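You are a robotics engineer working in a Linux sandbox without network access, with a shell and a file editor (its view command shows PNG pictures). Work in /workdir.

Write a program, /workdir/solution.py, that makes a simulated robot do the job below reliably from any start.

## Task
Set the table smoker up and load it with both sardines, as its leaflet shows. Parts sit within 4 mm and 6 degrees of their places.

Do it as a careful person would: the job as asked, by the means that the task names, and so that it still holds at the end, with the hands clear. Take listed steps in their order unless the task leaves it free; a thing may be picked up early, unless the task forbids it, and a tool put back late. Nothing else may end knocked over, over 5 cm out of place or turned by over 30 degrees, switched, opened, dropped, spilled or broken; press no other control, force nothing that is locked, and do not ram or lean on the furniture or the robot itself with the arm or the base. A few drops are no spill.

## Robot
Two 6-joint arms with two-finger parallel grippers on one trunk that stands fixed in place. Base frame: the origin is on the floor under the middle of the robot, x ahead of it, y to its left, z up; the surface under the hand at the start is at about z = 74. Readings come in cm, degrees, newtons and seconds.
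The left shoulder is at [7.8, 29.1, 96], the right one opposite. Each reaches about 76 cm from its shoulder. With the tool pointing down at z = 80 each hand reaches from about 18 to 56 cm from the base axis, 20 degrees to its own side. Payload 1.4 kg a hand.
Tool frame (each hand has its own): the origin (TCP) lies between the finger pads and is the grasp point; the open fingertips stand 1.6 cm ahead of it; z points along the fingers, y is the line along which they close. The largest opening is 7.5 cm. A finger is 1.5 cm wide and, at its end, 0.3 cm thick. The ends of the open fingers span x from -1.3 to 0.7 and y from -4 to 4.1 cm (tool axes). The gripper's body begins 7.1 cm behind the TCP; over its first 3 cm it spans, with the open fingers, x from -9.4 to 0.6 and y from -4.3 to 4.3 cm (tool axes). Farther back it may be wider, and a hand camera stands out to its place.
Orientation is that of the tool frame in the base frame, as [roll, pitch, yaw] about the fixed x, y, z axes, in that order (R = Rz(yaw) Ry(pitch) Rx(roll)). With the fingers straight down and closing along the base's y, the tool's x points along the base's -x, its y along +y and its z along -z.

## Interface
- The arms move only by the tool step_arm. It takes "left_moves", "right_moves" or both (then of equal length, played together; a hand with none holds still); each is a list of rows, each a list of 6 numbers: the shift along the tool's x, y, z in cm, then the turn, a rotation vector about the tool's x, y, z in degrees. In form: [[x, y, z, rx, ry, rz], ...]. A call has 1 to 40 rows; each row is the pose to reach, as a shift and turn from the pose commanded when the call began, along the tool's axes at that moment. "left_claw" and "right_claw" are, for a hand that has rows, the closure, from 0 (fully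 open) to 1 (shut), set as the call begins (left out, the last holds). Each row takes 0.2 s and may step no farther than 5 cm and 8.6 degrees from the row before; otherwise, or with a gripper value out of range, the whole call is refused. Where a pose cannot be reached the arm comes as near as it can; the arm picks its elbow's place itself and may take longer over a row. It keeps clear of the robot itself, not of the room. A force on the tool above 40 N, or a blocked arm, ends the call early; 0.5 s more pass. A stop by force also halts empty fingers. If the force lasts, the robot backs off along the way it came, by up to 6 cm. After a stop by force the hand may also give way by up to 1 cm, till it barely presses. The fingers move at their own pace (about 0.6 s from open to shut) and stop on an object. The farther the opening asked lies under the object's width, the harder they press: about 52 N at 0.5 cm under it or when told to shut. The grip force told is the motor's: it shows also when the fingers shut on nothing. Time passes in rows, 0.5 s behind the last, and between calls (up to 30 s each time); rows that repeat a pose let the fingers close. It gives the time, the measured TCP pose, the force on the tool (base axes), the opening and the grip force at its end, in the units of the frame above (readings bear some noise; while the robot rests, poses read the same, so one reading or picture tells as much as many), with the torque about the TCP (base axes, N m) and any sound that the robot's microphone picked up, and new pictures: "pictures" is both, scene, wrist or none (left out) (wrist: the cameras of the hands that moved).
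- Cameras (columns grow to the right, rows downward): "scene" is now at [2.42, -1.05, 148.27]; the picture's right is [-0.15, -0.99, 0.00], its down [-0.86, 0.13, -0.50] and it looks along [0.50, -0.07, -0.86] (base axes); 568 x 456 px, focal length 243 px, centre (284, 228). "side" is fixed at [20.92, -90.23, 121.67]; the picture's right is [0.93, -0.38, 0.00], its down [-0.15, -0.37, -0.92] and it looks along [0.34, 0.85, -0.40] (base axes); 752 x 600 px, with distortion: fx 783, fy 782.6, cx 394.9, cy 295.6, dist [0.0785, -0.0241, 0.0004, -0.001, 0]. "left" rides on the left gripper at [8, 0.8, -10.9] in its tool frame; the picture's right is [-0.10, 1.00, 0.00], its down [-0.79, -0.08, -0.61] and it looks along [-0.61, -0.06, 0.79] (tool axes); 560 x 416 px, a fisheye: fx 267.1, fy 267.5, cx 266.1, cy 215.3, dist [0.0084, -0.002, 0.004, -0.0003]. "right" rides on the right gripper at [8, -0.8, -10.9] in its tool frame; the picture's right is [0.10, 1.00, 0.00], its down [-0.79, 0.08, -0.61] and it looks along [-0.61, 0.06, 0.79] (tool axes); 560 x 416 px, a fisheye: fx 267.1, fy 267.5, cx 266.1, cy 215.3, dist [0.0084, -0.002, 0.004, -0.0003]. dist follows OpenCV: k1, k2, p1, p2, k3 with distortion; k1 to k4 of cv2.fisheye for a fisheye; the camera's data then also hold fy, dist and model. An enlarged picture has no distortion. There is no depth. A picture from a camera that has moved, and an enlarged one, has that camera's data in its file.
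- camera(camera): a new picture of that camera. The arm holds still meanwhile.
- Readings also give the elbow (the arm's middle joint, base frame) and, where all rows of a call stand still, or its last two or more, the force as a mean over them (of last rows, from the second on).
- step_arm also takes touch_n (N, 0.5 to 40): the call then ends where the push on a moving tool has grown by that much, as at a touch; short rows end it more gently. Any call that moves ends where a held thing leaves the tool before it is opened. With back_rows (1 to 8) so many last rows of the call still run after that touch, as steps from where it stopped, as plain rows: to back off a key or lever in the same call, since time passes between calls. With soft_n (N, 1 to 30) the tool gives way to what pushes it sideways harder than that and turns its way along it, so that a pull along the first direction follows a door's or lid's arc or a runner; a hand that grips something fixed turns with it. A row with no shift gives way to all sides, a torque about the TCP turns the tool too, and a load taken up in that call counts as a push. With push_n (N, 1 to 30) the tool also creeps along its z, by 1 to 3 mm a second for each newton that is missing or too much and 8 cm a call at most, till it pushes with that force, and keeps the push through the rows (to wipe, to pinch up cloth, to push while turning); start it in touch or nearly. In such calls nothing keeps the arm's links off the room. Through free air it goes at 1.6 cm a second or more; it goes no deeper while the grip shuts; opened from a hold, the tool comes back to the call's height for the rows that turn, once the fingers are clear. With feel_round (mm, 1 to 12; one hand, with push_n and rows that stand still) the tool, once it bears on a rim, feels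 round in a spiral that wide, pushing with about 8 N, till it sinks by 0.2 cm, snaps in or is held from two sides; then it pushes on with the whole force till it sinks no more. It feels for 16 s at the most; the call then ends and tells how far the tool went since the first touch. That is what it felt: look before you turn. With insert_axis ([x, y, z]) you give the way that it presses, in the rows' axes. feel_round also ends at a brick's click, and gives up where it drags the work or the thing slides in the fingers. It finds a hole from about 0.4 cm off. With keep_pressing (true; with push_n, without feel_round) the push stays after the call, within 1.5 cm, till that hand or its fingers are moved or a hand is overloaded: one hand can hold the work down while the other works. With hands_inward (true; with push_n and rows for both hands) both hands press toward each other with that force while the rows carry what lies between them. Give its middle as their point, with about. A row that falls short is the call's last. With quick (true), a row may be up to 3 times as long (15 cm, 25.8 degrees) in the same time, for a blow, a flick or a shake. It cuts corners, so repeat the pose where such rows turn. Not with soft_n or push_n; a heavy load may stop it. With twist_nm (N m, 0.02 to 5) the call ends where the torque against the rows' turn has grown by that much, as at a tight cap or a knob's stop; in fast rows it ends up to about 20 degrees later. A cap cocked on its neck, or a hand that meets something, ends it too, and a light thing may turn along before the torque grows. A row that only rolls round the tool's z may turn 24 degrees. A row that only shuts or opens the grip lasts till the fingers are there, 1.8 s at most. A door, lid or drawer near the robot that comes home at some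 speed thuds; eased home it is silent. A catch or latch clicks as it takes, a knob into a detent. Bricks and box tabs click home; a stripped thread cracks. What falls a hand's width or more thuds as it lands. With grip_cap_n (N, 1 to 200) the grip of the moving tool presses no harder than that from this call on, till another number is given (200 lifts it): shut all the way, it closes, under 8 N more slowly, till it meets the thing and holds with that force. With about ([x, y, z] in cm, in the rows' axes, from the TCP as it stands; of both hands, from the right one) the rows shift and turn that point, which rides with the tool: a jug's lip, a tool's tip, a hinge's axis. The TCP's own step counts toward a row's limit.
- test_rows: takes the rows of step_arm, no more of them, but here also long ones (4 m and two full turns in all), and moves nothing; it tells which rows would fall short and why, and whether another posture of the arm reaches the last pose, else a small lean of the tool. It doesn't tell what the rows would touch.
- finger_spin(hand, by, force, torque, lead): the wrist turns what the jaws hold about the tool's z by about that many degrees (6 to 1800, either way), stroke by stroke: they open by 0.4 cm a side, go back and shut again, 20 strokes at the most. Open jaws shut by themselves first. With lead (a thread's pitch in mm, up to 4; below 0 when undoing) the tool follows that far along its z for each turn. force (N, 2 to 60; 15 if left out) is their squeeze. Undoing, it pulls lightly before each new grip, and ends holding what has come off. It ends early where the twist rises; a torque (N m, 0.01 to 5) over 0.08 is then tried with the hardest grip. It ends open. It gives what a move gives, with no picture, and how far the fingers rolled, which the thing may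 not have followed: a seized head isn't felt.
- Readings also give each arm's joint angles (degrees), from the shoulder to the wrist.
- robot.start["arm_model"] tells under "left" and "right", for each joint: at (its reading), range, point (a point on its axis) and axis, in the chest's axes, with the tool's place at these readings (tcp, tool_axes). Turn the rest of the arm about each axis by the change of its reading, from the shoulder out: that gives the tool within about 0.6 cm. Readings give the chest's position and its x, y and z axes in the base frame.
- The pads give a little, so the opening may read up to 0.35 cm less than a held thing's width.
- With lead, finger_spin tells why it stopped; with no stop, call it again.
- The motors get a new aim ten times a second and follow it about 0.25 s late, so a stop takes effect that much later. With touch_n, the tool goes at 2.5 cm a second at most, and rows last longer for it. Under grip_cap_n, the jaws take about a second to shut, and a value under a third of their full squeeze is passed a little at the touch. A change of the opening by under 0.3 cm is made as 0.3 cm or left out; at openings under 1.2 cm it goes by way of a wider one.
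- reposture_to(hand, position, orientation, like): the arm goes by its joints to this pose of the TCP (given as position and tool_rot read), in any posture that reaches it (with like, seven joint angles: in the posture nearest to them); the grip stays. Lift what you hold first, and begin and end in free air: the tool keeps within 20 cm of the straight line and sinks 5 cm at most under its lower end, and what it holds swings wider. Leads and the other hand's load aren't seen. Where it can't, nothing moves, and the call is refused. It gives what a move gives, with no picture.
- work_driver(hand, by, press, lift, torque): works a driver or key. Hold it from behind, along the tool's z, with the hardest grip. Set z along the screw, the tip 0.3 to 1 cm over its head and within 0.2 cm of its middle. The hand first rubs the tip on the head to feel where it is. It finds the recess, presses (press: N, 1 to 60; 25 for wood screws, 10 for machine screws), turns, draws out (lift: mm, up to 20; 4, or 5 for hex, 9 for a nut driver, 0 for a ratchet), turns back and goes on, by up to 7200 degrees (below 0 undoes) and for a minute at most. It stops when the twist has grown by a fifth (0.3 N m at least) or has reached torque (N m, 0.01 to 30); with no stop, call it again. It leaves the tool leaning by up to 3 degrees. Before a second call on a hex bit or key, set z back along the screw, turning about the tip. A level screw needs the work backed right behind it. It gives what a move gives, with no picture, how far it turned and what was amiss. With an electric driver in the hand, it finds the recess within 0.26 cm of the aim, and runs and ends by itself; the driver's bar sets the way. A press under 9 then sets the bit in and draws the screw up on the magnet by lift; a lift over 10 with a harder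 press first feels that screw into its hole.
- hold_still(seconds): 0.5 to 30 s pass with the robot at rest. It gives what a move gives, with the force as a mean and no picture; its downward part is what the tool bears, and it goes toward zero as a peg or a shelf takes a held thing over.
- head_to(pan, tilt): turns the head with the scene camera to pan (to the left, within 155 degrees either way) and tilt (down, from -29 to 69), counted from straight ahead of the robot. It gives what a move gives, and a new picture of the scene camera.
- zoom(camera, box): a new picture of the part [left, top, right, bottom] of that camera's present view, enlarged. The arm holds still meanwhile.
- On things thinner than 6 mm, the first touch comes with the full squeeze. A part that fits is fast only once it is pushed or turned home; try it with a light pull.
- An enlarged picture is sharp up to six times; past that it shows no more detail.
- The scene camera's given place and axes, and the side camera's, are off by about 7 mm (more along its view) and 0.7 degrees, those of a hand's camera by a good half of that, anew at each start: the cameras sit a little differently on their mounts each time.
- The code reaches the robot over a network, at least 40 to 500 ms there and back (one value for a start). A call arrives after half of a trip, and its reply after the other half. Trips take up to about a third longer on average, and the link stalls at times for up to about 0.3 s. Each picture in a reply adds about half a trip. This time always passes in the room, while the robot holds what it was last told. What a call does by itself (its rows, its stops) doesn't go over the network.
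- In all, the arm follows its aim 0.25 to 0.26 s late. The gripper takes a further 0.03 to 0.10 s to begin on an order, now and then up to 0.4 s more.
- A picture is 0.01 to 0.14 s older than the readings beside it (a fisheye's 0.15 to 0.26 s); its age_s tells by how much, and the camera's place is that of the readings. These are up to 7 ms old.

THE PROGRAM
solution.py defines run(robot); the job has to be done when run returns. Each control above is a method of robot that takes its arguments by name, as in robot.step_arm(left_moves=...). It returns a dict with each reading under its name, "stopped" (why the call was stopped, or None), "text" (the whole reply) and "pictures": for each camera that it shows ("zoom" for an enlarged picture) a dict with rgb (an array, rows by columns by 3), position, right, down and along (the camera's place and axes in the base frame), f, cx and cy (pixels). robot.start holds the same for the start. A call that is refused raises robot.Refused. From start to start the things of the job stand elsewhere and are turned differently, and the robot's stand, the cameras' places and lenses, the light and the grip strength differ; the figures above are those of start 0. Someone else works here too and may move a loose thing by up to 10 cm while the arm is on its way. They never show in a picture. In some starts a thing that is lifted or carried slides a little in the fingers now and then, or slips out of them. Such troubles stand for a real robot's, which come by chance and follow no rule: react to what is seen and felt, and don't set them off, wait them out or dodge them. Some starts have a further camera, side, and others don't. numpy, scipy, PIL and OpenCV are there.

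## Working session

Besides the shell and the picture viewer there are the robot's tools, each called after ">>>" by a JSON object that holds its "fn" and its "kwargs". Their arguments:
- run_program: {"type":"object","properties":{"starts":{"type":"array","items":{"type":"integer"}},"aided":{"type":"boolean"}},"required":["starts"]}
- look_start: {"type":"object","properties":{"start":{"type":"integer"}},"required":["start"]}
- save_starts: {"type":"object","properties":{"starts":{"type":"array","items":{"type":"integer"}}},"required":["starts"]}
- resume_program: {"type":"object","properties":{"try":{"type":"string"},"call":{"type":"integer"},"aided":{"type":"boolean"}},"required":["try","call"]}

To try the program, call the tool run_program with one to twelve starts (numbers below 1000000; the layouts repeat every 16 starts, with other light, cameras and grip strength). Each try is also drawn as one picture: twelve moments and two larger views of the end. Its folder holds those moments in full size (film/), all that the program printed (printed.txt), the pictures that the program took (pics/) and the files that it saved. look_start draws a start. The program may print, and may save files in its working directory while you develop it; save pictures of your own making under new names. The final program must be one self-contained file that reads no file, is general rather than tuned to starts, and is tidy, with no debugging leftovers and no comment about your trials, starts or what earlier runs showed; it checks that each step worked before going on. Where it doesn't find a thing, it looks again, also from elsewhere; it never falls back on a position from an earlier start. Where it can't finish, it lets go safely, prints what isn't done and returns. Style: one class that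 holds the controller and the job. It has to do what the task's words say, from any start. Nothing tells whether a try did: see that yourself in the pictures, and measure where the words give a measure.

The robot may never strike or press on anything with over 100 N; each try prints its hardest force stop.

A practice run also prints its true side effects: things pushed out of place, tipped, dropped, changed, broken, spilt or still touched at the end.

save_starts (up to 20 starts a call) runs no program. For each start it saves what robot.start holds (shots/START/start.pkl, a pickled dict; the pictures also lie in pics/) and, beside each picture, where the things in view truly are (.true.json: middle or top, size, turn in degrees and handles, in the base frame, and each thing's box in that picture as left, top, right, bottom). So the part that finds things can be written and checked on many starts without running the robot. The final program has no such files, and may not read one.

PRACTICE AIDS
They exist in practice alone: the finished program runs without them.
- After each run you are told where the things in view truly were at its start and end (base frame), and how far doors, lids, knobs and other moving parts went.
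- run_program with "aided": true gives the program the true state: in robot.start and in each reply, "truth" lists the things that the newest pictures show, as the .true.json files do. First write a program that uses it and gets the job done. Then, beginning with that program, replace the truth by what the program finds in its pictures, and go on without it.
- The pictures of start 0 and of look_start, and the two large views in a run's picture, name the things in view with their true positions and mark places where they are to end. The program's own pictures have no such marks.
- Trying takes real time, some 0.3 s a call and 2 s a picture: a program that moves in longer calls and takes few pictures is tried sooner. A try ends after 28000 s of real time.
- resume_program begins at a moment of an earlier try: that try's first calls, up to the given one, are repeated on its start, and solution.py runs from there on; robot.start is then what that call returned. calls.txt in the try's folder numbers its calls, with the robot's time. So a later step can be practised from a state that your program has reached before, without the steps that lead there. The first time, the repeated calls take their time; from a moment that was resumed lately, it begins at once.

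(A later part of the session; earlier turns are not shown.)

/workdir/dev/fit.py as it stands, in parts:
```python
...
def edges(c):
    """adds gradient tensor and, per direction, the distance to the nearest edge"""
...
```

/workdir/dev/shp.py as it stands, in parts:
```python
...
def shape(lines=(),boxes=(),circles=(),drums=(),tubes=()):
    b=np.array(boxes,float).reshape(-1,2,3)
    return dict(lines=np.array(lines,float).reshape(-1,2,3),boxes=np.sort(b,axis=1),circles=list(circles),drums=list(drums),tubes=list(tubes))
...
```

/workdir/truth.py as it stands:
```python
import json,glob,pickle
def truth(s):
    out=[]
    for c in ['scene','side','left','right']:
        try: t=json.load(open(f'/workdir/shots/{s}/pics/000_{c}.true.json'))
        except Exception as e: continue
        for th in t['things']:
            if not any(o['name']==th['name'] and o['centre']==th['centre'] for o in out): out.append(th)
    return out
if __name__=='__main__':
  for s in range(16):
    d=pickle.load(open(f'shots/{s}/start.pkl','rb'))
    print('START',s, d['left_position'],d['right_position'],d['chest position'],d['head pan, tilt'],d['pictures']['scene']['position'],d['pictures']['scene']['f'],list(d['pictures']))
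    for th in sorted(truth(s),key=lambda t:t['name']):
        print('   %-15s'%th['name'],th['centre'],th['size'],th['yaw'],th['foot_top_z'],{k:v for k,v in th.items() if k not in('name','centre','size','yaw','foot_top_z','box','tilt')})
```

```bash
mkdir -p /workdir/src; cd /workdir/src; cat > p1_geometry.py <<'E'
"""Sets up the table smoker and loads it with both sardines. Lengths are in cm, angles in degrees."""
import heapq
import itertools
from collections import namedtuple

import cv2
import numpy as np
from scipy.spatial.transform import Rotation

TABLE = 74.0
HANDS = ('left', 'right')
EYE = np.eye(4)


# ---------------------------------------------------------------- poses

def pose(position=(0, 0, 0), axes=np.eye(3)):
    T = np.eye(4)
    T[:3, :3], T[:3, 3] = axes, position
    return T


def turn(radians):
    return cv2.Rodrigues(np.asarray(radians, float).reshape(3, 1))[0]


def flat(x=0, y=0, z=0, yaw=0):
    return pose((x, y, z), turn([0, 0, np.radians(yaw)]))


def heading(T):
    return np.degrees(np.arctan2(T[1, 0], T[0, 0]))


def tilt(T):
    return np.degrees(np.arccos(np.clip(T[2, 2], -1, 1)))


def inv(T):
    return pose(-T[:3, :3].T @ T[:3, 3], T[:3, :3].T)


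def apply(T, points):
    return np.asarray(points) @ np.swapaxes(T[..., :3, :3], -1, -2) + (T[:3, 3] if T.ndim == 2 else T[:, None, :3, 3])


def nudge(T, step):
    """T shifted by step[:3] and turned about its own origin by step[3:] (radians)."""
    return pose(T[:3, 3] + step[:3], turn(step[3:]) @ T[:3, :3])


def between(A, B):
    """The nudge that takes A to B."""
    return np.r_[B[:3, 3] - A[:3, 3], Rotation.from_matrix(B[:3, :3] @ A[:3, :3].T).as_rotvec()]


def spread(shift, angle):
    """Covariance of a nudge with these standard deviations."""
    return np.diag(np.r_[np.ones(3) * shift, np.ones(3) * np.radians(angle)] ** 2)


def tool(position, side=180, lean=0):
    """Fingers down, the hand's camera on the given side, the hand leaning toward it."""
    return flat(*position, side) @ pose(axes=np.diag([1., -1, -1]) @ turn([0, -np.radians(lean), 0]))


# ---------------------------------------------------------------- arm

UPPER_ARM, FOREARM, WRIST, HAND, ROLL_OFFSET, STRAIGHT_ELBOW = 26.4, 25.22, 7.39, 16.6, 4.44, 13.74
SHOULDER = {'left': np.array([6., 30, 96]), 'right': np.array([6., -30, 96])}


def joints(hand, T):
    """Six joint angles for tool poses, and seventh the distance from shoulder to wrist."""
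    x, z = T[..., :3, 0], T[..., :3, 2]
    wrist = T[..., :3, 3] - ROLL_OFFSET * x - HAND * z - SHOULDER[hand]
    swing = np.arctan2(wrist[..., 1], wrist[..., 0])
    ahead = np.stack([np.cos(swing), np.sin(swing), 0 * swing], -1)
    pitch = np.arctan2((z * ahead).sum(-1), z[..., 2]) % (2 * np.pi)
    sideways = np.arcsin(np.clip(z[..., 1] * ahead[..., 0] - z[..., 0] * ahead[..., 1], -1, 1))
    out = np.hypot(wrist[..., 0], wrist[..., 1]) - 2 - WRIST * np.sin(pitch)
    up = wrist[..., 2] - WRIST * np.cos(pitch)
    span = np.hypot(out, up)
    bend = np.arccos(np.clip((span ** 2 - UPPER_ARM ** 2 - FOREARM ** 2) / (2 * UPPER_ARM * FOREARM), -1, 1))
    shoulder = np.arctan2(out, up) - np.arctan2(FOREARM * np.sin(bend), UPPER_ARM + FOREARM * np.cos(bend))
    unrolled = ahead * np.cos(pitch)[..., None] - np.array([0, 0, 1.]) * np.sin(pitch)[..., None]
    roll = np.arctan2((np.cross(unrolled, x) * z).sum(-1), (unrolled * x).sum(-1))
    elbow = bend + np.radians(STRAIGHT_ELBOW)
    angles = np.stack([swing, shoulder, elbow, pitch - shoulder - elbow, sideways, roll], -1)
    return np.concatenate([np.degrees(angles), span[..., None]], -1)


def forward(hand, q):
    """The tool pose at these joint angles."""
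    swing, shoulder, elbow, wrist, sideways, roll = np.radians(q[:6])
    ahead, across = np.array([np.cos(swing), np.sin(swing), 0]), np.array([-np.sin(swing), np.cos(swing), 0])

    def link(angle):
        return ahead * np.sin(angle) + np.array([0, 0, np.cos(angle)])

    pitch = shoulder + elbow + wrist
    place = (SHOULDER[hand] + 2 * ahead + UPPER_ARM * link(shoulder) + WRIST * link(pitch)
             + FOREARM * link(shoulder + elbow - np.radians(STRAIGHT_ELBOW)))
    z, unrolled = link(pitch) * np.cos(sideways) + across * np.sin(sideways), link(pitch + np.pi / 2)
    x = unrolled * np.cos(roll) + np.cross(z, unrolled) * np.sin(roll)
    return pose(place + ROLL_OFFSET * x + HAND * z, np.c_[x, np.cross(z, x), z])


def strain(hand, T):
    """Grows as tool poses near the arm's limits; infinite beyond them."""
    q = np.abs(joints(hand, T)[..., 3:])
    easy, limit = np.array([72, 45, 90, 46]), np.array([85, 75, 113, 50.6])
    over = np.maximum((q - easy) / (limit - easy), 0)
    return np.where(over.max(-1) < 1, over ** 3 @ [1, 1, 1, 2], np.inf)
E
cat > p2_shapes.py <<'E'


# ---------------------------------------------------------------- shapes
# Each has its origin in the middle of its foot and its x axis along its length. Lines, circles (radius, z) and the
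# flanks of drums (radius, z0, z1) or of a fish's body (x, half width) are what a camera sees as edges. Boxes and tubes
# (inner radius, outer radius, z0, z1) hide what is behind them; lattices only stand in the hand's way.

Shape = namedtuple('Shape', 'lines boxes circles drums tubes body lattices', defaults=((),) * 7)


def mirrored(items, axes=(0, 1)):
    items = [np.array(item, float) for item in items]
    for axis in axes:
        items += [item * np.where(np.arange(3) == axis, -1, 1) for item in items]
    return items


def path(*points):
    return list(zip(points[:-1], points[1:]))


def rectangle(x, y, z, corner=0.0):
    return (mirrored([((x, corner - y, z), (x, y - corner, z))], (0,))
            + mirrored([((corner - x, y, z), (x - corner, y, z))], (1,)))


def block(x, y, z0, z1):
    return rectangle(x, y, z1) + rectangle(x, y, z0) + mirrored([((x, y, z0), (x, y, z1))])


def stand_shape():
    post = (path((7.7, 6.4, .42), (7.7, 6.4, 7.4), (9.8, 6.4, 7.4), (9.8, 4.3, 7.4), (9.8, 4.3, .42))
            + path((7.7, 6, .42), (7.7, 6, 7.4), (9.4, 6, 7.4), (9.4, 4.3, 7.4), (9.4, 4.3, .42))
            + path((9.8, 6.4, 0), (9.8, 6.4, 7.4)))
    bar = [((x, -y, z), (x, y, z)) for x, y in ((7.25, 6.2), (9.4, 4.3)) for z in (5.8, 6.2)]
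    base = mirrored([((-7.7, 6.4, .42), (7.7, 6.4, .42))], (1,)) + mirrored([((9.8, -4.3, .42), (9.8, 4.3, .42))], (0,))
    return Shape(lines=rectangle(9.8, 6.4, 0) + base + mirrored(post) + mirrored(bar, (0,)),
                 boxes=[((-9.8, -6.4, 0), (9.8, 6.4, .42))] + mirrored([((7.25, -6.2, 5.8), (9.4, 6.2, 6.2))], (0,))
                 + mirrored([((7.7, 6, 0), (9.8, 6.4, 7.4)), ((9.4, 4.3, 0), (9.8, 6.4, 7.4))]),
                 circles=[(2.7, 1.25), (3.1, 1.25), (2.7, .42), (3.1, .42)], tubes=[(2.7, 3.1, 0, 1.25)])


def pan_shape():
    ledge = [((x, -5.6, z), (x, 5.6, z)) for x, z in ((7.95, 4.05), (7.95, 3.75), (9, 4.05))]
    handle = [line for z in (5.4, 6.6) for line in path((9.2, 2, z), (10.6, 2, z), (10.6, -2, z), (9.2, -2, z))]
    rims = [line for size in ((9.2, 5.8, 7.8), (9, 5.6, 7.8), (9.2, 5.8, 0), (9, 5.6, .2)) for line in rectangle(*size, .4)]
    end = [((9, -5.6, 0), (9.2, 5.6, 7.8)), ((7.95, -5.6, 3.75), (9, 5.6, 4.05)), ((9.2, -2, 5.4), (10.6, 2, 6.6))]
    return Shape(lines=rims + mirrored([((9.12, 5.72, 0), (9.12, 5.72, 7.8))]) + mirrored(ledge + handle, (0,)),
                 boxes=[((-9.2, -5.8, 0), (9.2, 5.8, .2))] + mirrored(end, (0,))
                 + mirrored([((-9, 5.6, 0), (9, 5.8, 7.8))], (1,)),
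                 circles=[(2.45, .75), (2.8, .75), (2.45, .2), (2.8, .2)], tubes=[(2.45, 2.8, 0, .75)])


def plate_shape():
    legs = (mirrored([((7.65, -5.3, 0), (7.65, 5.3, 0))], (0,))
            + mirrored([((7.65, 5.3, 0), (7.65, 5.3, 2.5)), ((7.38, 5.3, 0), (7.38, 5.3, 2.23))]))
    return Shape(lines=rectangle(7.65, 5.3, 2.5) + legs + mirrored([((-7.38, 5.3, 2.23), (7.38, 5.3, 2.23))], (1,))
                 + block(2, .18, 2.5, 3.4),
                 boxes=[((-7.65, -5.3, 2.23), (7.65, 5.3, 2.5)), ((-2, -.18, 2.5), (2, .18, 3.4))]
                 + mirrored([((7.38, -5.3, 0), (7.65, 5.3, 2.5))], (0,)))


def fingers_shape(opening):
    """The edges of the fingers that their camera sees, in the tool frame."""
    y = opening / 2
    return Shape(lines=mirrored(path((.9, y + .12, -5.25), (.9, y, -1.4), (.9, y, 1.25), (.9, y + .2, 1.25),
                                     (.9, y + .6, -1.4), (.9, y + 2.3, -5.55)), (1,)))


def gripper_shape(opening):
    """What the hand and forearm hide, in the tool frame."""
    y = opening / 2
    finger = [((back, y, z0), (1, y + thick, z1))
              for z0, z1, back, thick in ((0, 1.6, -2, .5), (-1.5, 0, -3.4, .8), (-3, -1.5, -5, 1.4), (-6, -3, -9.4, 2.4))]
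    return Shape(boxes=mirrored(finger, (1,)) + [((-9.4, -4.5, -9), (1, 4.5, -5.5)), ((-8, -3.5, -26), (-.9, 3.5, -7))])


SHAPES = {
    'stand': stand_shape(),
    'pan': pan_shape(),
    'plate': plate_shape(),
    'burner': Shape(circles=[(2.5, 0), (2.5, 2.5), (1.65, 3), (1.65, 3.6), (1.35, 3.6)],
                    drums=[(2.5, 0, 2.5), (1.65, 3, 3.6)], tubes=[(0, 2.5, 0, 2.5), (0, 1.65, 0, 3.6)]),
    'cup': Shape(circles=[(2.25, 0), (2.25, 2), (2.12, 2), (2.12, 1.7)], drums=[(2.25, 0, 2)],
                 tubes=[(0, 2.25, 0, 1.7), (2.12, 2.25, 0, 2)]),
    'rack': Shape(lines=rectangle(8.7, 5.3, .2, .3) + rectangle(8.3, 4.9, .2, .3) + block(2.45, .15, .3, 3),
                  boxes=[((-2.45, -.15, .3), (2.45, .15, 3))], lattices=[((-8.7, -5.3, 0), (8.7, 5.3, .4))]),
    'lid': Shape(lines=rectangle(9.4, 6, 1.05) + rectangle(9.4, 6, .8) + rectangle(8.7, 5.3, 0),
                 boxes=[((-9.4, -6, .8), (9.4, 6, 1.05)), ((-8.7, -5.3, 0), (8.7, 5.3, .8))],
                 circles=[(1.4, 2.1), (1.4, 3.6)], drums=[(1.4, 2.1, 3.6)], tubes=[(0, 1.4, 2.1, 3.6)]),
    'tray': Shape(lines=rectangle(8, 6.25, .8, 1.2) + rectangle(7.75, 6, .9, 1.2), boxes=[((-7.7, -6, 0), (7.7, 6, .4))],
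                  lattices=mirrored([((7.75, -6.25, 0), (8, 6.25, .9))], (0,)) + mirrored([((-8, 6, 0), (8, 6.25, .9))], (1,))),
    'sardine': Shape(lines=mirrored(path((5.2, .36, .8), (6.8, 1.3, .8), (5.75, 0, .8)), (1,)) + path((-6.8, -.15, .8), (-6.8, .15, .8)),
                     body=[(-6.8, .15), (-6.55, .42), (-5.6, .85), (-4, 1.2), (-1.7, 1.4), (1, 1.27), (3.3, .85), (5.2, .36)],
                     boxes=[((-4, -.8, .35), (1, .8, 1.25))], lattices=[((-5, -1.3, .5), (2.5, 1.3, 1.1)), ((-6.8, -.9, 0), (6.8, .9, 1.6))]),
}


def kind(name):
    return name.split()[0]


def outline(shape, eye, step):
    """Points along the shape's edges as seen from eye, their directions, and a number for each edge."""
    lines = [np.array(line, float) for line in shape.lines]
    for side in (-1, 1):
        for r, z0, z1 in shape.drums:
            a = np.arctan2(eye[1], eye[0]) + side * np.arccos(r / max(np.hypot(eye[0], eye[1]), r))
            lines.append(np.array([[r * np.cos(a), r * np.sin(a), z] for z in (z0, z1)]))
        if shape.body:
            x, r = np.array(shape.body).T
            y, z = eye[1], (eye[2] - .8) / .57
            a = np.arctan2(z, y) + side * np.arccos(np.minimum(r / np.hypot(y, z), 1))
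            lines += [np.array(line) for line in path(*np.c_[x, r * np.cos(a), .8 + .57 * r * np.sin(a)])]
    points, ways, numbers = [], [], []
    for number, (a, b) in enumerate(lines):
        length = np.linalg.norm(b - a)
        n = max(1, int(length / step))
        points.append(a + (np.arange(n)[:, None] + .5) / n * (b - a))
        ways.append(np.tile((b - a) / length, (n, 1)))
        numbers.append(np.full(n, number))
    for number, (r, z) in enumerate(shape.circles):
        n = max(16, int(2 * np.pi * r / step))
        a = (np.arange(n) + .5) * 2 * np.pi / n
        points.append(np.c_[r * np.cos(a), r * np.sin(a), np.full(n, z)])
        ways.append(np.c_[-np.sin(a), np.cos(a), 0 * a])
        numbers.append(len(lines) + 4 * number + np.arange(n) * 4 // n)
    return np.vstack(points), np.vstack(ways), np.concatenate(numbers)


def hidden(shape, points, eye, grow=-0.02):
    """Which points the shape hides from eye."""
    ray = eye - points
    ray[np.abs(ray) < 1e-9] = 1e-9
    result = np.zeros(len(points), bool)
    if shape.boxes:
        boxes = np.sort(shape.boxes, axis=1)
        a, b = ((boxes[:, 0] - grow - points[:, None]) / ray[:, None], (boxes[:, 1] + grow - points[:, None]) / ray[:, None])
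        result |= (np.maximum(np.minimum(a, b).max(2), 0) < np.minimum(np.maximum(a, b).min(2), 1)).any(1)
    for inner, outer, z0, z1 in shape.tubes:
        a, b = (z0 - grow - points[:, 2]) / ray[:, 2], (z1 + grow - points[:, 2]) / ray[:, 2]
        enter, leave = np.maximum(np.minimum(a, b), 0), np.minimum(np.maximum(a, b), 1)
        closest = np.clip(-(points[:, :2] * ray[:, :2]).sum(1) / (ray[:, :2] ** 2).sum(1), enter, leave)
        r = [np.linalg.norm(points[:, :2] + t[:, None] * ray[:, :2], axis=1) for t in (enter, leave, closest)]
        result |= (enter < leave) & (r[2] < outer + grow) & (np.maximum(r[0], r[1]) > (inner - grow if inner else -1))
    return result


def distance(shape, points):
    """From points to the shape; zero inside it."""
    result = np.full(points.shape[:-1], np.inf)
    for box in list(shape.boxes) + list(shape.lattices):
        low, high = np.sort(box, axis=0)
        result = np.minimum(result, (np.maximum(np.maximum(low - points, points - high), 0) ** 2).sum(-1))
    for inner, outer, z0, z1 in shape.tubes:
        r, z = np.hypot(points[..., 0], points[..., 1]), points[..., 2]
        result = np.minimum(result, (r - np.clip(r, inner, outer)) ** 2 + (z - np.clip(z, z0, z1)) ** 2)
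    return np.sqrt(result)


def room(points, things):
    """From points to the nearest of things, a list of (kind, pose)."""
    result = np.full(points.shape[:-1], 9.0)
    for what, T in things:
        local = apply(inv(T), points.reshape(-1, 3)).reshape(points.shape)
        near = (np.abs(local[..., :2]) < HALF_SIZE[what] + 4).all(-1) & (local[..., 2] < 12)
        result[near] = np.minimum(result[near], distance(SHAPES[what], local[near]))
    return result


SKELETON = {what: outline(shape, np.array([0, 0, 50.]), 1.2)[0] for what, shape in SHAPES.items()}
HALF_SIZE = {what: np.abs(points[:, :2]).max(0) for what, points in SKELETON.items()}
E
cat > p4_plan.py <<'E'


# ---------------------------------------------------------------- grasps

# Where each part belongs: on what, how high above that one's foot, and at what height it enters its seat.
Seat = namedtuple('Seat', 'support height entry')
SEATS = {'burner': Seat('stand', .42, 1.25), 'pan': Seat('stand', 6.2, 7.4), 'cup': Seat('pan', .2, .75),
         'plate': Seat('pan', .2, 7.8), 'rack': Seat('pan', 4.05, 7.8), 'sardine': Seat('pan', 4.45, 4.45),
         'lid': Seat('pan', 7.0, 7.8)}
STEPS = ('burner', 'pan', 'cup', 'plate', 'rack', 'sardine 1', 'sardine 2', 'lid')
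SARDINE_OFFSET = 2.75
ROUND = ('burner', 'cup')

# Holds: where on the part, how high the fingertips, the camera's sides, the width held, the opening to come with,
# how far the fingers reach over it, and a cost.
ALL_SIDES = tuple(range(0, 360, 15))
HOLDS = {
    'stand': [((0, 0), .55, ALL_SIDES, 6.2, 7.5, .7, 0)],
    'burner': [((0, 0), 1.15, ALL_SIDES, 5, 6.2, 1.35, 0)],
    'cup': [((0, 0), .8, ALL_SIDES, 4.5, 5.4, 1.2, 0)],
    'lid': [((0, 0), 1.7, ALL_SIDES, 2.8, 4.4, 2, 0)],
    'pan': [((x, y), 5.4, (0, 180), .2, 2, 2.4, .08 * x * x) for x in (-4, -2, 0, 2, 4) for y in (-5.7, 5.7)],
    'plate': [((x, 0), 2.6, (0, 180), .36, 1.8, .8, .5 * x * x) for x in (-1, 0, 1)] + [((0, 0), 2.6, (90, 270), 4, 5, .8, .6)],
    'rack': [((x, 0), 1, (0, 180), .3, 1.8, 2, .4 * x * x) for x in (-1, 0, 1)] + [((0, 0), 1.2, (90, 270), 4.9, 5.9, 1.8, .6)],
    'sardine': [((x, 0), .15, (0, 180), 2.8, 3.3, 1.4, .3 * (x + 1.2) ** 2) for x in (-2.2, -1.2, -.2)],
}
Grasp = namedtuple('Grasp', 'pose centre width opening cost')


def make_grasps(what):
    grasps = []
    for (x, y), tips, sides, width, opening, depth, cost in HOLDS[what]:
        for side, lean in itertools.product(sides, range(-15, 51, 5)):
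            axes = tool((0, 0, 0), side, lean)[:3, :3]
            lowest = min((axes @ [edge, 0, 1.6])[2] for edge in (.7, -.5))
            place = np.array([x, y, 0]) - axes @ [.1, 0, 1.6 - depth / 2]
            grasps.append(Grasp(pose((*place[:2], tips - lowest), axes), (x, y, tips + depth / 2), width, opening,
                                cost + ((lean - 10) / 30) ** 2))
    return grasps


def hull(opening):
    """Points on the fingers, the gripper's body and its camera, in the tool frame."""
    finger = ((1.6, .7, -.5, .2), (.8, .75, -1.3, .33), (-.1, .8, -2.2, .47), (-1, .9, -3, .6), (-1.8, .95, -3.8, .9),
              (-2.5, 1, -4.5, 1.2), (-3.5, 1.05, -6, 1.6), (-4.2, 1.1, -9.2, 1.9), (-5.3, 1.1, -9.3, 2.35))
    points = [(x, side * (opening / 2 + y), z) for z, front, back, thick in finger for side in (-1, 1)
              for x in np.linspace(back, front, 2 + int((front - back) / 2)) for y in (0, thick)]
    points += itertools.product(np.linspace(-9.4, .8, 5), np.linspace(-4.3, 4.3, 5), (-6.3, -8))
    points += itertools.product(range(0, 8), (-1, 1), (-11.3,))
    points += [(8.7 + x, y, z - 11.8) for x, z in ((-1.4, 0), (1.4, 0), (0, 1.4), (0, -1.4)) for y in (-1.8, 1.8)]
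    return np.array(points, float)


GRASPS = {what: make_grasps(what) for what in HOLDS}
GRASP_POSES = {what: np.array([grasp.pose for grasp in grasps]) for what, grasps in GRASPS.items()}
GRASP_COSTS = {what: np.array([grasp.cost for grasp in grasps]) for what, grasps in GRASPS.items()}
GRASP_HULLS = {what: np.array([apply(grasp.pose, hull(grasp.opening)) for grasp in grasps]) for what, grasps in GRASPS.items()}
BERTH = .03 + .05 * np.maximum(np.linalg.norm(hull(0) - [0, 0, 1.6], axis=1) - 1, 0)


def crowding(what, T, things):
    """A cost for each grasp of a part at T among things; infinite where the hand doesn't fit."""
    points = apply(T, GRASP_HULLS[what])
    free = np.minimum(room(points, list(things) + [(what, T)]), points[..., 2] - TABLE)
    share = ((free - BERTH) / (2 * BERTH))[:, BERTH > .15].min(1)
    return np.where((free >= BERTH).all(1), .5 * np.clip(1 - share, 0, 1) ** 2, np.inf)


def reaching(hand, what, T, rise):
    """A cost for each grasp of a part at T and that much above it."""
    poses = T @ GRASP_POSES[what]
    return np.maximum(strain(hand, poses), strain(hand, flat(z=rise) @ poses))
E
cat > /workdir/dev/mk.sh <<'E'
#!/bin/sh
cd /workdir/src; cat p?_*.py > /workdir/dev/main.py
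E
chmod +x /workdir/dev/mk.sh; /workdir/dev/mk.sh; cd /workdir/dev; cat > lay.py <<'E'
from main import *
import sys,time; sys.path.insert(0,'/workdir')
from truth import truth
np.set_printoptions(linewidth=220,suppress=True)
NAME={'smoker stand':'stand','spirit burner':'burner','smoke pan':'pan','wood chip cup':'cup','drip plate':'plate','wire rack':'rack','smoker lid':'lid','sardine tray':'tray'}
def named(tr):
    L={}
    for t in tr:
        n=NAME.get(t['name'])
        if t['name']=='sardine': n='sardine 2' if 'sardine 1' in L else 'sardine 1'
        if n: L[n]=flat(*t['centre'][:2],t['foot_top_z'][0],t['yaw'])
    return L
def layout(s):
    L=named(truth(s))
    if 'tray' not in L: L['tray']=pose((L['sardine 1'][:3,3]+L['sardine 2'][:3,3])/2-[0,0,.4],L['sardine 1'][:3,:3])
    return L
E
cat > st1.py <<'E'
from lay import *
print(np.abs(tool((1,2,3),200,20)-__import__('arm').tool((1,2,3),200,20)).max())
def seat(n,yaw=0):
    s=SEATS[kind(n)]; return flat(0,{'sardine 1':1,'sardine 2':-1}.get(n,0)*SARDINE_OFFSET,s.height+(6.2 if s.support=='pan' else 0),yaw)
B=flat(z=TABLE); built=[('stand',B)]; CR={}
for n in STEPS:
    k=kind(n); CR[n]=[crowding(k,B@seat(n,y),built) for y in(0,180)]; built.append((k,B@seat(n)))
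    g=GRASPS[k]; ok=np.isfinite(CR[n][0]); d={}
    for i in np.where(ok)[0]: d.setdefault(round(heading(g[i].pose))%360,set()).add(int(round(np.degrees(np.arcsin(g[i].pose[2,0])))))
    print(n,{a:(-max(v),-min(v)) for a,v in sorted(d.items()) if a<=90 or len(d)<5})
RISE=dict(burner=1.5,pan=2,cup=1,plate=8.2,rack=4.4,sardine=4,lid=1.5)
def total(S,pick,show=False):
    tot=0; txt=''
    for n in STEPS:
        k=kind(n); best=(np.inf,)
        for h in HANDS:
            for v,y in enumerate((0,180)):
                c=reaching(h,k,S@seat(n,y),RISE[k])+CR[n][v]+GRASP_COSTS[k]
                c=c+np.minimum(pick[n,h],3)
                i=c.argmin()
                if c[i]<best[0]: best=(c[i],h,i,pick[n,h][i]>=3)
        tot+=min(best[0],20)
        if show: txt+=' %s:'%(n[:3])+('-------' if len(best)<2 else '%s%3d%s%.1f'%(best[1][0],-round(np.degrees(np.arcsin(GRASP_POSES[k][best[2]][2,0]))),'*' if best[3] else ' ',best[0]))
    return (tot,txt) if show else tot
for s in range(16):
    L=layout(s); pick={}; left=dict(L); del left['stand']
    for n in STEPS:
        del left[n]; k=kind(n); cr=crowding(k,L[n],[(kind(m),T) for m,T in left.items()])
        for h in HANDS:
            c=cr+reaching(h,k,L[n],3)
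            if k in ROUND: c=np.tile(c.reshape(24,-1).min(0),24)
            pick[n,h]=c
    S0=L['stand']; print('%2d now  %.0f %.0f %4.0f'%(s,*S0[:2,3],heading(S0)),'%5.1f %s'%total(S0,pick,True), [n for n in STEPS if not np.isfinite(np.minimum(pick[n,'left'],pick[n,'right'])).any()])
    oth=[(kind(m),T) for m,T in L.items() if m!='stand']
    foot=np.array([(x,y,z) for x in np.linspace(-9.8,9.8,11) for y in np.linspace(-6.4,6.4,7) for z in(.4,2.3)])
    C=np.array([flat(S0[0,3]+x,S0[1,3]+y,TABLE,a) for x in range(-12,5,2) for y in range(-14,15,2) for a in range(-90,90,15)])
    C=C[room(apply(C,foot),oth).min(1)>1]
    t=[total(S,pick) for S in C]; S=C[np.argmin(t)]
    print('   best %.0f %.0f %4.0f'%(*S[:2,3],heading(S)),'%5.1f %s'%total(S,pick,True),len(C),flush=True)
E
time python3 st1.py
```

```text
5.551115123125783e-17
burner {0: (5, 50), 15: (0, 50), 30: (0, 40), 45: (0, 40), 60: (5, 40), 75: (-15, 50), 90: (-15, 50)}
pan {0: (-15, 50), 180: (-15, 50)}
cup {0: (10, 50), 75: (20, 25), 90: (-5, 35)}
plate {0: (-5, 50), 90: (-10, 40), 180: (-5, 50), 270: (-10, 40)}
rack {0: (-15, 50), 90: (-15, 50), 180: (-15, 50), 270: (-15, 50)}
sardine 1 {0: (-5, 30), 180: (-5, 30)}
sardine 2 {0: (-5, 30), 180: (-5, 30)}
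lid {0: (-15, 50), 15: (-15, 50), 30: (-15, 50), 45: (-15, 50), 60: (-15, 50), 75: (-15, 50), 90: (-15, 50)}
 0 now  54 -4  105  28.1  bur:r 25 0.3 pan:l 35 0.9 cup:r 30 0.4 pla:r 35 1.3 rac:r 35 1.3 sar:l 30 3.0 sar:------- lid:r 35 0.9 []
   best 54 -14   30   6.1  bur:r 20 0.1 pan:r 20*3.2 cup:r 20 0.4 pla:r 25 0.3 rac:r 25 0.3 sar:r 25 0.4 sar:r 25 0.7 lid:r 30 0.7 311
 1 now  52 5  -83   7.7  bur:l 20 0.1 pan:l 15 0.1 cup:l 25 0.3 pla:r 40 2.1 rac:l 40 1.7 sar:l 30 2.7 sar:l 25 0.4 lid:l 25 0.4 []
   best 48 3  -75   3.4  bur:l 15 0.0 pan:l 15 0.0 cup:l 20 0.1 pla:r 30 1.2 rac:r 30 1.1 sar:l 25 0.5 sar:l 15 0.2 lid:l 20 0.2 252
 2 now  50 -5  116   6.2  bur:r 15 0.1 pan:l 30 0.5 cup:r 20 0.1 pla:r 25 0.9 rac:r 25 0.9 sar:l 30 1.1 sar:l 30 2.2 lid:r 30 0.5 []
   best 44 1  -90   1.6  bur:r 15 0.0 pan:l 10 0.0 cup:l 20 0.1 pla:r 25 0.4 rac:r 25 0.3 sar:l 25 0.5 sar:l 10 0.2 lid:l 20 0.1 354
 3 now  47 5  -94   3.8  bur:r 25 0.3 pan:l 10 0.0 cup:r 25 0.5 pla:r 40 1.1 rac:l 30 0.5 sar:l 25 1.2 sar:l 10 0.2 lid:l 20 0.1 []
   best 45 9  -45   2.8  bur:r 25 0.3 pan:l 15 0.0 cup:r 30 0.4 pla:r 35 1.3 rac:l 30 0.4 sar:l 10 0.1 sar:l 10 0.1 lid:l 15 0.0 101
 4 now  55 3  179  11.9  bur:l 30 0.5 pan:l 30 0.8 cup:l 30 0.9 pla:l 40*4.0 rac:r 45 1.7 sar:l 30 2.3 sar:l 30 1.0 lid:l 35 0.8 []
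   best 53 1  -45   6.9  bur:r 30 0.4 pan:l 30 0.5 cup:r 30 0.5 pla:r 35 1.4 rac:r 35 1.4 sar:l 30 1.2 sar:l 25 0.9 lid:l 35 0.7 141
 5 now  52 5  -82   8.1  bur:l 20 0.1 pan:l 20 0.1 cup:l 25 0.3 pla:r 40 2.1 rac:l 40 1.7 sar:l 30 2.9 sar:l 25 0.5 lid:l 30 0.4 []
   best 48 1   60   3.2  bur:l 15 0.1 pan:l 10 0.0 cup:l 20 0.1 pla:r 30 0.5 rac:r 30 0.4 sar:r 25 0.6 sar:r 30 1.2 lid:l 25 0.3 358
 6 now  54 6  -98  29.4  bur:l 20 0.2 pan:l 20 0.3 cup:l 25 0.3 pla:r 50 2.8 rac:r 50 3.3 sar:------- sar:l 30 2.1 lid:l 30 0.5 []
   best 50 -6   75   4.6  bur:r 15 0.0 pan:l 35 0.9 cup:r 20 0.1 pla:r 30 0.5 rac:r 25 0.4 sar:r 20 0.4 sar:r 30 1.4 lid:l 35 0.8 306
 7 now  58 -8  -89  48.4  bur:r 30 0.4 pan:l 50 2.7 cup:r 30 0.6 pla:r 35 2.1 rac:r 35 1.6 sar:------- sar:------- lid:r 35 0.9 []
   best 56 -14    0   6.2  bur:r 20 0.1 pan:r 50 2.2 cup:r 25 0.5 pla:r 30 0.5 rac:r 30 0.4 sar:r 30 1.1 sar:r 25 0.7 lid:r 30 0.5 246
 8 now  51 4  -94  25.4  bur:l 20 0.1 pan:l 15 0.1 cup:r 35 0.9 pla:r 45 1.7 rac:r 45 1.6 sar:------- sar:l 25 0.6 lid:l 25 0.4 []
   best 47 2   75   3.5  bur:l 15 0.0 pan:l 10 0.0 cup:r 25 0.3 pla:r 30 0.5 rac:r 30 0.5 sar:l 20 0.3 sar:r 30 1.6 lid:l 25 0.2 138
 9 now  58 1   97  55.0  bur:l 35 0.8 pan:l 40 1.7 cup:r 35 2.3 pla:r 40*6.7 rac:r 45 2.2 sar:------- sar:------- lid:l 40 1.3 []
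   best 58 11    0  11.0  bur:l 25 0.3 pan:l 30 0.5 cup:l 30 0.7 pla:l 35*3.8 rac:l 50 2.9 sar:l 25 0.9 sar:l 30 1.4 lid:l 35 0.7 205
10 now  60 -7  -91  51.0  bur:r 35 0.7 pan:l 50 4.1 cup:r 35 1.0 pla:r 40 2.1 rac:r 40 1.9 sar:------- sar:------- lid:r 40 1.3 []
   best 58 -11   30   9.9  bur:r 25 0.3 pan:r 30*3.5 cup:r 30 0.7 pla:r 35 0.7 rac:r 35 0.8 sar:r 30 1.4 sar:r 30 1.7 lid:r 35 0.8 324
11 now  62 -0  -87  90.6  bur:r 45 1.6 pan:l 50 4.0 cup:------- pla:------- rac:r 50 3.1 sar:------- sar:------- lid:r 50 2.0 []
   best 60 -4  -90  53.1  bur:r 35 0.8 pan:l 50 4.0 cup:r 35 1.7 pla:r 40 3.1 rac:r 45 2.1 sar:------- sar:------- lid:r 45 1.4 173
12 now  55 -6  -99  28.7  bur:r 25 0.3 pan:l 50 2.1 cup:r 30 0.5 pla:r 35 1.5 rac:r 35 1.4 sar:------- sar:r 30 1.9 lid:r 40 1.0 []
   best 53 -14   75   8.2  bur:r 15 0.0 pan:r 10*3.0 cup:r 20 0.1 pla:r 30 1.1 rac:r 30 0.5 sar:r 20 0.4 sar:r 30 2.0 lid:r 40 1.0 242
13 now  52 5  -98  28.1  bur:r 30 0.5 pan:l 20 0.1 cup:l 25 0.3 pla:r 40 3.6 rac:r 45 2.0 sar:------- sar:l 25 1.1 lid:l 30 0.4 []
   best 52 7  -75   6.8  bur:r 35 0.7 pan:l 15 0.1 cup:l 25 0.3 pla:r 40 2.2 rac:l 40 1.3 sar:l 30 1.6 sar:l 20 0.4 lid:l 25 0.3 141
14 now  52 -6  -84  24.6  bur:r 20 0.1 pan:l 35 0.8 cup:r 20 0.2 pla:r 30 1.0 rac:r 25 1.0 sar:------- sar:r 25 1.0 lid:r 30 0.4 []
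   best 52 -6    0   6.2  bur:r 20 0.1 pan:l 50 2.7 cup:r 25 0.4 pla:r 30 0.5 rac:r 30 0.4 sar:r 30 1.2 sar:r 25 0.5 lid:r 30 0.5 87
15 now  54 1 -180   9.3  bur:l 30 0.4 pan:l 30 0.7 cup:l 30 0.9 pla:r 40 1.7 rac:r 40 1.3 sar:l 30 2.5 sar:l 30 1.0 lid:l 35 0.7 []
   best 46 3  -90   3.1  bur:r 20 0.1 pan:l 10 0.0 cup:l 20 0.1 pla:r 35 1.1 rac:r 35 0.8 sar:l 25 0.7 sar:l 10 0.2 lid:l 20 0.1 212
real	1m25.980s
user	1m33.409s
sys	0m0.917s
```

```bash
cd /workdir/src; python3 - <<'E'
s=open('p4_plan.py').read()
i=s.index("Grasp = namedtuple")
head=s[:i]
head=head.replace("""SEATS = {'burner': Seat('stand', .42, 1.25), 'pan': Seat('stand', 6.2, 7.4), 'cup': Seat('pan', .2, .75),
         'plate': Seat('pan', .2, 7.8), 'rack': Seat('pan', 4.05, 7.8), 'sardine': Seat('pan', 4.45, 4.45),
         'lid': Seat('pan', 7.0, 7.8)}""","""SEATS = {'burner': Seat('stand', .42, 1.25), 'pan': Seat('stand', 6.2, 7.4), 'cup': Seat('pan', .2, .75),
         'plate': Seat('pan', .2, 7.8), 'rack': Seat('pan', 4.05, 7.8), 'sardine': Seat('pan', 4.45, 4.45),
         'lid': Seat('pan', 7.0, 7.8)}""")
body='''# Grasps of one family differ only by a turn that leaves the part looking the same.
Grasp = namedtuple('Grasp', 'pose centre width opening cost family')


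def make_grasps(what):
    grasps, families = [], {}
    for (x, y), tips, sides, width, opening, depth, cost in HOLDS[what]:
        for side, lean in itertools.product(sides, range(-10, 51, 5)):
            axes = tool((0, 0, 0), side, lean)[:3, :3]
            lowest = min((axes @ [edge, 0, 1.6])[2] for edge in (.7, -.5))
            place = np.array([x, y, 0]) - axes @ [.1, 0, 1.6 - depth / 2]
            same = (x, y, side) if what == 'sardine' else () if what in ROUND else min((x, y, side), (-x, -y, (side + 180) % 360))
            grasps.append(Grasp(pose((*place[:2], tips - lowest), axes), (x, y, tips + depth / 2), width, opening,
                                cost + ((lean - 10) / 30) ** 2, families.setdefault((same, lean), len(families))))
    return sorted(grasps, key=lambda grasp: grasp.family)


def hull(opening):
    """Points on the fingers, the gripper's body and its camera, in the tool frame."""
    finger = ((1.6, .7, -.5, .2), (.8, .75, -1.3, .33), (-.1, .8, -2.2, .47), (-1, .9, -3, .6), (-1.8, .95, -3.8, .9),
              (-2.5, 1, -4.5, 1.2), (-3.5, 1.05, -6, 1.6), (-4.2, 1.1, -9.2, 1.9), (-5.3, 1.1, -9.3, 2.35))
    points = [(x, side * (opening / 2 + y), z) for z, front, back, thick in finger for side in (-1, 1)
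              for x in np.linspace(back, front, 2 + int((front - back) / 2)) for y in (0, thick)]
    points += itertools.product(np.linspace(-9.4, .8, 5), np.linspace(-4.3, 4.3, 5), (-6.3, -8))
    points += itertools.product(range(0, 8), (-1, 1), (-11.3,))
    points += [(8.7 + x, y, z - 11.8) for x, z in ((-1.4, 0), (1.4, 0), (0, 1.4), (0, -1.4)) for y in (-1.8, 1.8)]
    return np.array(points, float)


GRASPS = {what: make_grasps(what) for what in HOLDS}
GRASP_POSES = {what: np.array([grasp.pose for grasp in grasps]) for what, grasps in GRASPS.items()}
GRASP_COSTS = {what: np.array([grasp.cost for grasp in grasps]) for what, grasps in GRASPS.items()}
GRASP_HULLS = {what: np.array([apply(grasp.pose, hull(grasp.opening)) for grasp in grasps]) for what, grasps in GRASPS.items()}
FAMILIES = {what: grasps[-1].family + 1 for what, grasps in GRASPS.items()}
BERTH = .03 + .05 * np.maximum(np.linalg.norm(hull(0) - [0, 0, 1.6], axis=1) - 1, 0)


def by_family(what, costs):
    return costs.reshape(costs.shape[:-1] + (FAMILIES[what], -1))


def others(layout, *names):
    return [(kind(name), T) for name, T in layout.items() if name not in names]


def crowding(what, T, things):
    """A cost for each grasp of a part at T among things; infinite where the hand doesn't fit."""
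    points = apply(T, GRASP_HULLS[what])
    free = np.minimum(room(points, things + [(what, T)]), points[..., 2] - TABLE)
    spare = ((free - BERTH) / (2 * BERTH))[:, BERTH > .3].min(1)
    return np.where((free >= BERTH).all(1), .4 * np.clip(1 - spare, 0, 1) ** 2 + GRASP_COSTS[what] / 2, np.inf)


def access(what, T, things, rise):
    """A cost for each hand and grasp of a part at T, from where it has to go up by rise."""
    poses = T @ GRASP_POSES[what]
    reach = [np.maximum(strain(hand, poses), strain(hand, flat(z=rise) @ poses)) for hand in HANDS]
    return np.array(reach) + crowding(what, T, things)


def survey(what, places, crowded):
    """Like access for many places at once, by place, hand and family, with one crowding for all."""
    usable = np.isfinite(crowded)
    costs = np.full((len(places), 2, len(crowded)), np.inf)
    for h, hand in enumerate(HANDS):
        near = np.linalg.norm(places[:, :2, 3] - SHOULDER[hand][:2], axis=1) < 72
        costs[np.ix_(near, [h], usable)] = (strain(hand, places[near, None] @ GRASP_POSES[what][usable]) + crowded[usable])[:, None]
    return by_family(what, costs).min(-1)


# ---------------------------------------------------------------- plans

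Transfer = namedtuple('Transfer', 'cost hand grasp goal')
DETOUR = 3.0


def seat_pose(name, layout, flip=0):
    """Where a part belongs, its support being where the layout has it."""
    seat = SEATS[kind(name)]
    offset = {'sardine 1': SARDINE_OFFSET, 'sardine 2': -SARDINE_OFFSET}.get(name, 0)
    return layout[seat.support] @ flat(yaw=flip) @ flat(0, offset, seat.height)


def rise(name):
    seat = SEATS[kind(name)]
    return max(seat.entry - seat.height + 1, 4.5 * (kind(name) == 'sardine'))


def transfer(name, layout, goal, lift):
    """The best hand and grasp to take a part to goal, and that goal turned as the grasp will bring it."""
    what, things = kind(name), others(layout, name)
    pick, place = by_family(what, access(what, layout[name], things, 3)), by_family(what, access(what, goal, things, lift))
    costs = pick.min(-1) + place.min(-1)
    h, family = np.unravel_index(costs.argmin(), costs.shape)
    taken, given = (GRASPS[what][family * pick.shape[-1] + side[h, family].argmin()] for side in (pick, place))
    return Transfer(costs.min(), HANDS[h], taken, goal @ given.pose @ inv(taken.pose))


def clear_at(what, places, things, ground, margin):
    """At which places a part would stand on the known table with that much room around it."""
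    x, y = HALF_SIZE[what]
    ring = [(a, b) for a in np.linspace(-x, x, 9) for b in np.linspace(-y, y, 7)]
    points = apply(places, np.array([(a, b, .5) for a, b in ring]))
    on_table = (points[..., :2] @ ground[:, :2].T + ground[:, 2]).max((1, 2)) < 0
    result = on_table.copy()
    for other, T in things:
        local = np.abs(apply(inv(T), points.reshape(-1, 3))[:, :2]).reshape(len(places), -1, 2)
        result &= np.linalg.norm(np.maximum(local - HALF_SIZE[other], 0), axis=-1).min(1) > margin
    return result


def stopover(name, layout, goal, ground):
    """A transfer to a free place on the table from where the part can better be taken to goal."""
    what, things = kind(name), others(layout, name)
    places = np.array([flat(x, y, TABLE, yaw) for x in np.arange(24, 64, 2.) for y in np.arange(-40, 41, 2.)
                       for yaw in ([0] if what in ROUND else range(0, 360 if what == 'sardine' else 180, 20))])
    places = places[clear_at(what, places, things, ground, 1.2)]
    there = survey(what, places, crowding(what, flat(z=TABLE), []))
    first = (there + by_family(what, access(what, layout[name], things, 3)).min(-1)).min((1, 2))
    second = (there + by_family(what, access(what, goal, things, rise(name))).min(-1)).min((1, 2))
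    plans = [Transfer(np.inf, None, None, None)]
    for index in np.argsort(first + second)[:40:4]:
        plan = transfer(name, layout, places[index], 3)
        plans.append(plan._replace(cost=plan.cost + transfer(name, {**layout, name: plan.goal}, goal, rise(name)).cost))
    return min(plans, key=lambda plan: plan.cost)


def with_stand_at(T, layout, done):
    motion = T @ inv(layout['stand'])
    return {name: motion @ place if name == 'stand' or name in done else place for name, place in layout.items()}


def outlook(layout, done, stands, flips):
    """What each step still to do would cost, by pose of the stand and step."""
    layout, columns = dict(layout), {}
    motions = stands @ inv(layout['stand'])
    built = ['stand'] + list(done)
    for name in (name for name in STEPS if name not in done):
        what, goals = kind(name), [seat_pose(name, layout, flip) for flip in (flips if kind(name) == 'sardine' else [0])]
        pick = by_family(what, access(what, layout[name], others(layout, name, *built[:len(built) * (len(stands) > 1)]), 3)).min(-1)
        crowded = crowding(what, goals[0], [(kind(part), layout[part]) for part in built])
        place = np.array([survey(what, flat(z=rise(name) / 2) @ motions @ goal, crowded) for goal in goals])
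        columns[name] = np.minimum((place + pick).min((2, 3)), place.min((2, 3)) + DETOUR + pick.min())
        layout[name] = goals[0]
        built.append(name)
    costs = np.stack([np.broadcast_to(column, (len(flips), len(stands))) for column in columns.values()], -1)
    best = np.minimum(costs, 20).sum(-1).argmin(0)
    return costs[best, np.arange(len(stands))], np.array(flips)[best]


def burden(costs):
    """The next step's cost in full, and later ones' up to what it costs to slide the stand once more."""
    return np.minimum(costs[..., 0], 50) + np.minimum(costs[..., 1:], DETOUR + 1).sum(-1)


def slide_route(layout, done, ground, flips):
    """Poses along which to slide the stand to where the arms reach it better, or none if it is as well where it is."""
    start = layout['stand']
    toll = DETOUR if 'pan' in done else 1.0
    present = burden(outlook(layout, done, start[None], flips)[0])[0]
    if present < toll + .4 * (len(STEPS) - len(done)):
        return []
    cells = list(itertools.product(range(-11, 4), range(-13, 14), range(-8, 9)))
    places = np.array([flat(start[0, 3] + 1.75 * i, start[1, 3] + 1.75 * j, TABLE, heading(start) + 15 * k) for i, j, k in cells])
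    things = others(layout, 'stand', *done)
    near = np.min([np.linalg.norm(places[:, :2, 3] - SHOULDER[hand][:2], axis=1) for hand in HANDS], axis=0) < 65
    free = {cell: place for cell, place, ok in zip(cells, places, near & clear_at('stand', places, things, ground, .9)) if ok}
    routes, queue = {}, [(0., (0, 0, 0), [])]
    while queue:
        length, cell, route = heapq.heappop(queue)
        if cell not in routes:
            routes[cell] = length, route
            for step in itertools.product((-1, 0, 1), repeat=3):
                after = tuple(np.add(cell, step))
                if after in free and after not in routes:
                    heapq.heappush(queue, (length + np.linalg.norm(step), after, route + [after]))
    ends = [cell for cell in routes if any(cell) and sum(cell) % 2 == 0]
    if not ends:
        return []
    effort = toll + .1 * np.array([routes[cell][0] for cell in ends])
    rough = effort + burden(outlook(layout, done, np.array([free[cell] for cell in ends]), flips)[0])
    exact = {ends[index]: effort[index] + burden(outlook(with_stand_at(free[ends[index]], layout, done), done,
                                                         free[ends[index]][None], flips)[0])[0]
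             for index in np.argsort(rough)[:12:2] if rough[index] < present}
    best = min(exact, key=exact.get, default=None)
    return [free[cell] for cell in routes[best][1]] if best and exact[best] < present else []


def stroke(layout, done, route):
    """The part to hold the stand by, the hand, the grasp, and as much of the route as that grasp can follow."""
    name = 'pan' if 'pan' in done else 'stand'
    costs = []
    for T in [layout['stand']] + route:
        moved = with_stand_at(T, layout, done)
        costs.append(access(name, moved[name], others(moved, name), 0 if costs else 3))
    worst = np.maximum.accumulate(costs)
    count = max([n for n in range(1, len(route) + 1) if np.isfinite(worst[n].min())], default=0)
    h, index = np.unravel_index((worst[count] + np.mean(costs[:count + 1], axis=0)).argmin(), worst[count].shape)
    return name, HANDS[h], GRASPS[name][index], route[:count]


def known_table(layout):
    """Half-planes (a x + b y + c < 0) around where the parts stand, and a little farther behind the stand."""
    corners = [apply(T, np.c_[mirrored([(*HALF_SIZE[kind(name)], 0)])]) for name, T in layout.items()]
    behind = layout['stand'][:3, 3] + [[12.5, -7, 0], [12.5, 7, 0]]
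    planes = ConvexHull(np.vstack(corners + [behind])[:, :2]).equations
    return planes - [0, 0, 1]
'''
open('p4_plan.py','w').write(head+body)
s=open('p1_geometry.py').read().replace("from scipy.spatial.transform","from scipy.spatial import ConvexHull\nfrom scipy.spatial.transform"); open('p1_geometry.py','w').write(s)
E
/workdir/dev/mk.sh; cd /workdir/dev; cat > st2.py <<'E'
from lay import *
def lean(g): return -round(np.degrees(np.arcsin(g.pose[2,0])))
def dry(L,tag):
    t=time.time(); ground=known_table(L); done=[]; flips=[0,180]; txt='%s (%.0f %.0f %.0f)'%(tag,*L['stand'][:2,3],heading(L['stand'])); worst=0
    for n in STEPS:
        route=slide_route(L,done,ground,flips)
        while route:
            nm,h,g,part=stroke(L,done,route)
            if not part: txt+=' STUCK'; break
            L=with_stand_at(part[-1],L,done); route=route[len(part):]
            txt+=' [%s %s%d n%d>%.0f %.0f %.0f]'%(nm[:3],h[0],lean(g),len(part),*L['stand'][:2,3],heading(L['stand']))
        flip=0
        if kind(n)=='sardine':
            flip=outlook(L,done,L['stand'][None],flips)[1][0]; flips=[flip]
        goal=seat_pose(n,L,flip); p=transfer(n,L,goal,rise(n))
        if p.cost>DETOUR+1:
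            q=stopover(n,L,goal,ground)
            if q.cost+1.5<p.cost:
                L[n]=q.goal; txt+=' {%s%d>%.0f %.0f %.0f}'%(q.hand[0],lean(q.grasp),*q.goal[:2,3],heading(q.goal)); p=transfer(n,L,goal,rise(n))
        txt+=' %s:%s%d/%.1f'%(n[:2],p.hand[0],lean(p.grasp),p.cost); L[n]=p.goal; done.append(n); worst=max(worst,p.cost)
    print(txt,'%.0fs'%(time.time()-t),flush=True)
if __name__=='__main__':
    for s in map(int,sys.argv[1:]): dry(layout(s),str(s))
E
(OMP_NUM_THREADS=1 python3 st2.py 0 1 2 3 4 5 6 7 > /tmp/a.txt 2>&1 &  OMP_NUM_THREADS=1 python3 st2.py 8 9 10 11 12 13 14 15 > /tmp/b.txt 2>&1; wait); cat /tmp/a.txt /tmp/b.txt
```

```text
0 (54 -4 105) [sta r30 n4>53 3 120] bu:r30/0.5 pa:l25/0.3 cu:l25/0.6 pl:r40/1.7 ra:r40/1.6 sa:l30/0.9 sa:l25/0.3 li:l30/0.5 12s
1 (52 5 -83) [sta l20 n2>48 3 -68] bu:l15/0.0 pa:l15/0.0 cu:l20/0.1 pl:r30/1.2 ra:r30/1.1 sa:l25/0.3 sa:l20/0.1 li:l25/0.3 10s
2 (50 -5 116) [sta r15 n3>45 -5 101] bu:r10/0.0 pa:l20/0.2 cu:r20/0.1 pl:r20/0.2 ra:r20/0.1 sa:r30/0.7 sa:r10/0.0 li:l30/0.4 11s
3 (47 5 -94) bu:r25/0.3 pa:l10/0.0 cu:r25/0.5 pl:r40/1.1 ra:l30/0.5 sa:l30/0.9 sa:l15/0.0 li:l20/0.1 4s
4 (55 3 179) [sta l30 n2>53 1 149] bu:r30/0.4 [sta r30 n5>48 -6 74] pa:l30/0.6 cu:r20/0.1 pl:r25/0.9 ra:r20/0.2 sa:r30/0.5 sa:r20/0.2 li:l35/0.7 16s
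5 (52 5 -82) [sta l20 n3>48 0 -127] bu:r20/0.1 pa:l10/0.1 cu:l20/0.2 pl:r30/0.4 ra:r30/0.4 sa:r30/0.5 sa:r25/0.6 li:l25/0.4 11s
6 (54 6 -98) [sta l25 n2>50 5 -83] bu:l20/0.1 [sta l25 n6>47 -6 -113] pa:l25/0.5 cu:r20/0.1 pl:r20/0.1 ra:r20/0.1 sa:r25/0.3 sa:r15/0.3 li:l30/0.6 16s
7 (58 -8 -89) [sta r30 n6>56 -10 -179] bu:r25/0.3 [sta r25 n9>55 -25 -179] pa:r50/2.2 cu:r-5/0.9 pl:r20/0.2 ra:r20/0.1 sa:r20/0.2 sa:r25/0.3 li:r30/0.4 16s
8 (51 4 -94) [sta l20 n2>47 2 -79] bu:l15/0.0 pa:l15/0.0 cu:r20/0.6 pl:r30/1.1 ra:r30/1.1 sa:l30/0.5 sa:l15/0.3 li:l25/0.3 10s
9 (58 1 97) [sta l40 n4>60 5 37] [sta l45 n3>60 8 -8] bu:l30/0.6 pa:l35/0.8 cu:l35/0.9 {r25>52 -10 -40} pl:l40/1.1 ra:l50/2.9 sa:l30/1.1 sa:l30/2.1 li:l40/1.0 21s
10 (60 -7 -91) [sta r40 n7>60 -17 179] bu:r25/0.3 [sta r25 n3>54 -17 164] {l30>56 4 -100} pa:r35/0.9 cu:r20/0.2 pl:r25/0.4 ra:r25/0.3 sa:r25/0.3 sa:r30/0.5 li:r35/0.8 20s
11 (62 -0 -87) [sta r45 n3>61 -6 -87] bu:r35/0.8 pa:l50/3.9 cu:r35/1.4 pl:r40/2.6 [pan r50 n8>55 -20 -162] ra:r25/0.3 sa:r25/0.3 sa:r30/0.5 li:r40/1.1 18s
12 (55 -6 -99) [sta r25 n5>55 -11 -174] bu:r20/0.1 [sta r20 n5>50 -11 -99] pa:l45/1.4 cu:r20/0.1 pl:r30/1.3 ra:r20/0.3 sa:r30/0.7 sa:r15/0.1 li:r40/1.0 16s
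13 (52 5 -98) [sta l20 n1>50 5 -83] bu:r30/0.4 pa:l15/0.0 cu:l20/0.2 pl:r40/1.8 ra:l40/1.3 sa:l30/1.5 sa:l20/0.2 li:l25/0.3 11s
14 (52 -6 -84) [sta r20 n1>52 -8 -99] bu:r20/0.1 [sta r20 n1>50 -6 -99] pa:l35/0.8 cu:r20/0.1 pl:r30/0.6 ra:r30/0.5 sa:r30/1.7 sa:r25/0.3 li:r30/0.4 10s
15 (54 1 -180) [sta l30 n2>51 -0 165] bu:r25/0.2 [sta r25 n6>45 -6 -105] pa:l20/0.2 cu:r10/0.2 pl:r20/0.2 ra:r15/0.1 sa:r25/0.3 sa:r15/0.0 li:l30/0.5 15s
```

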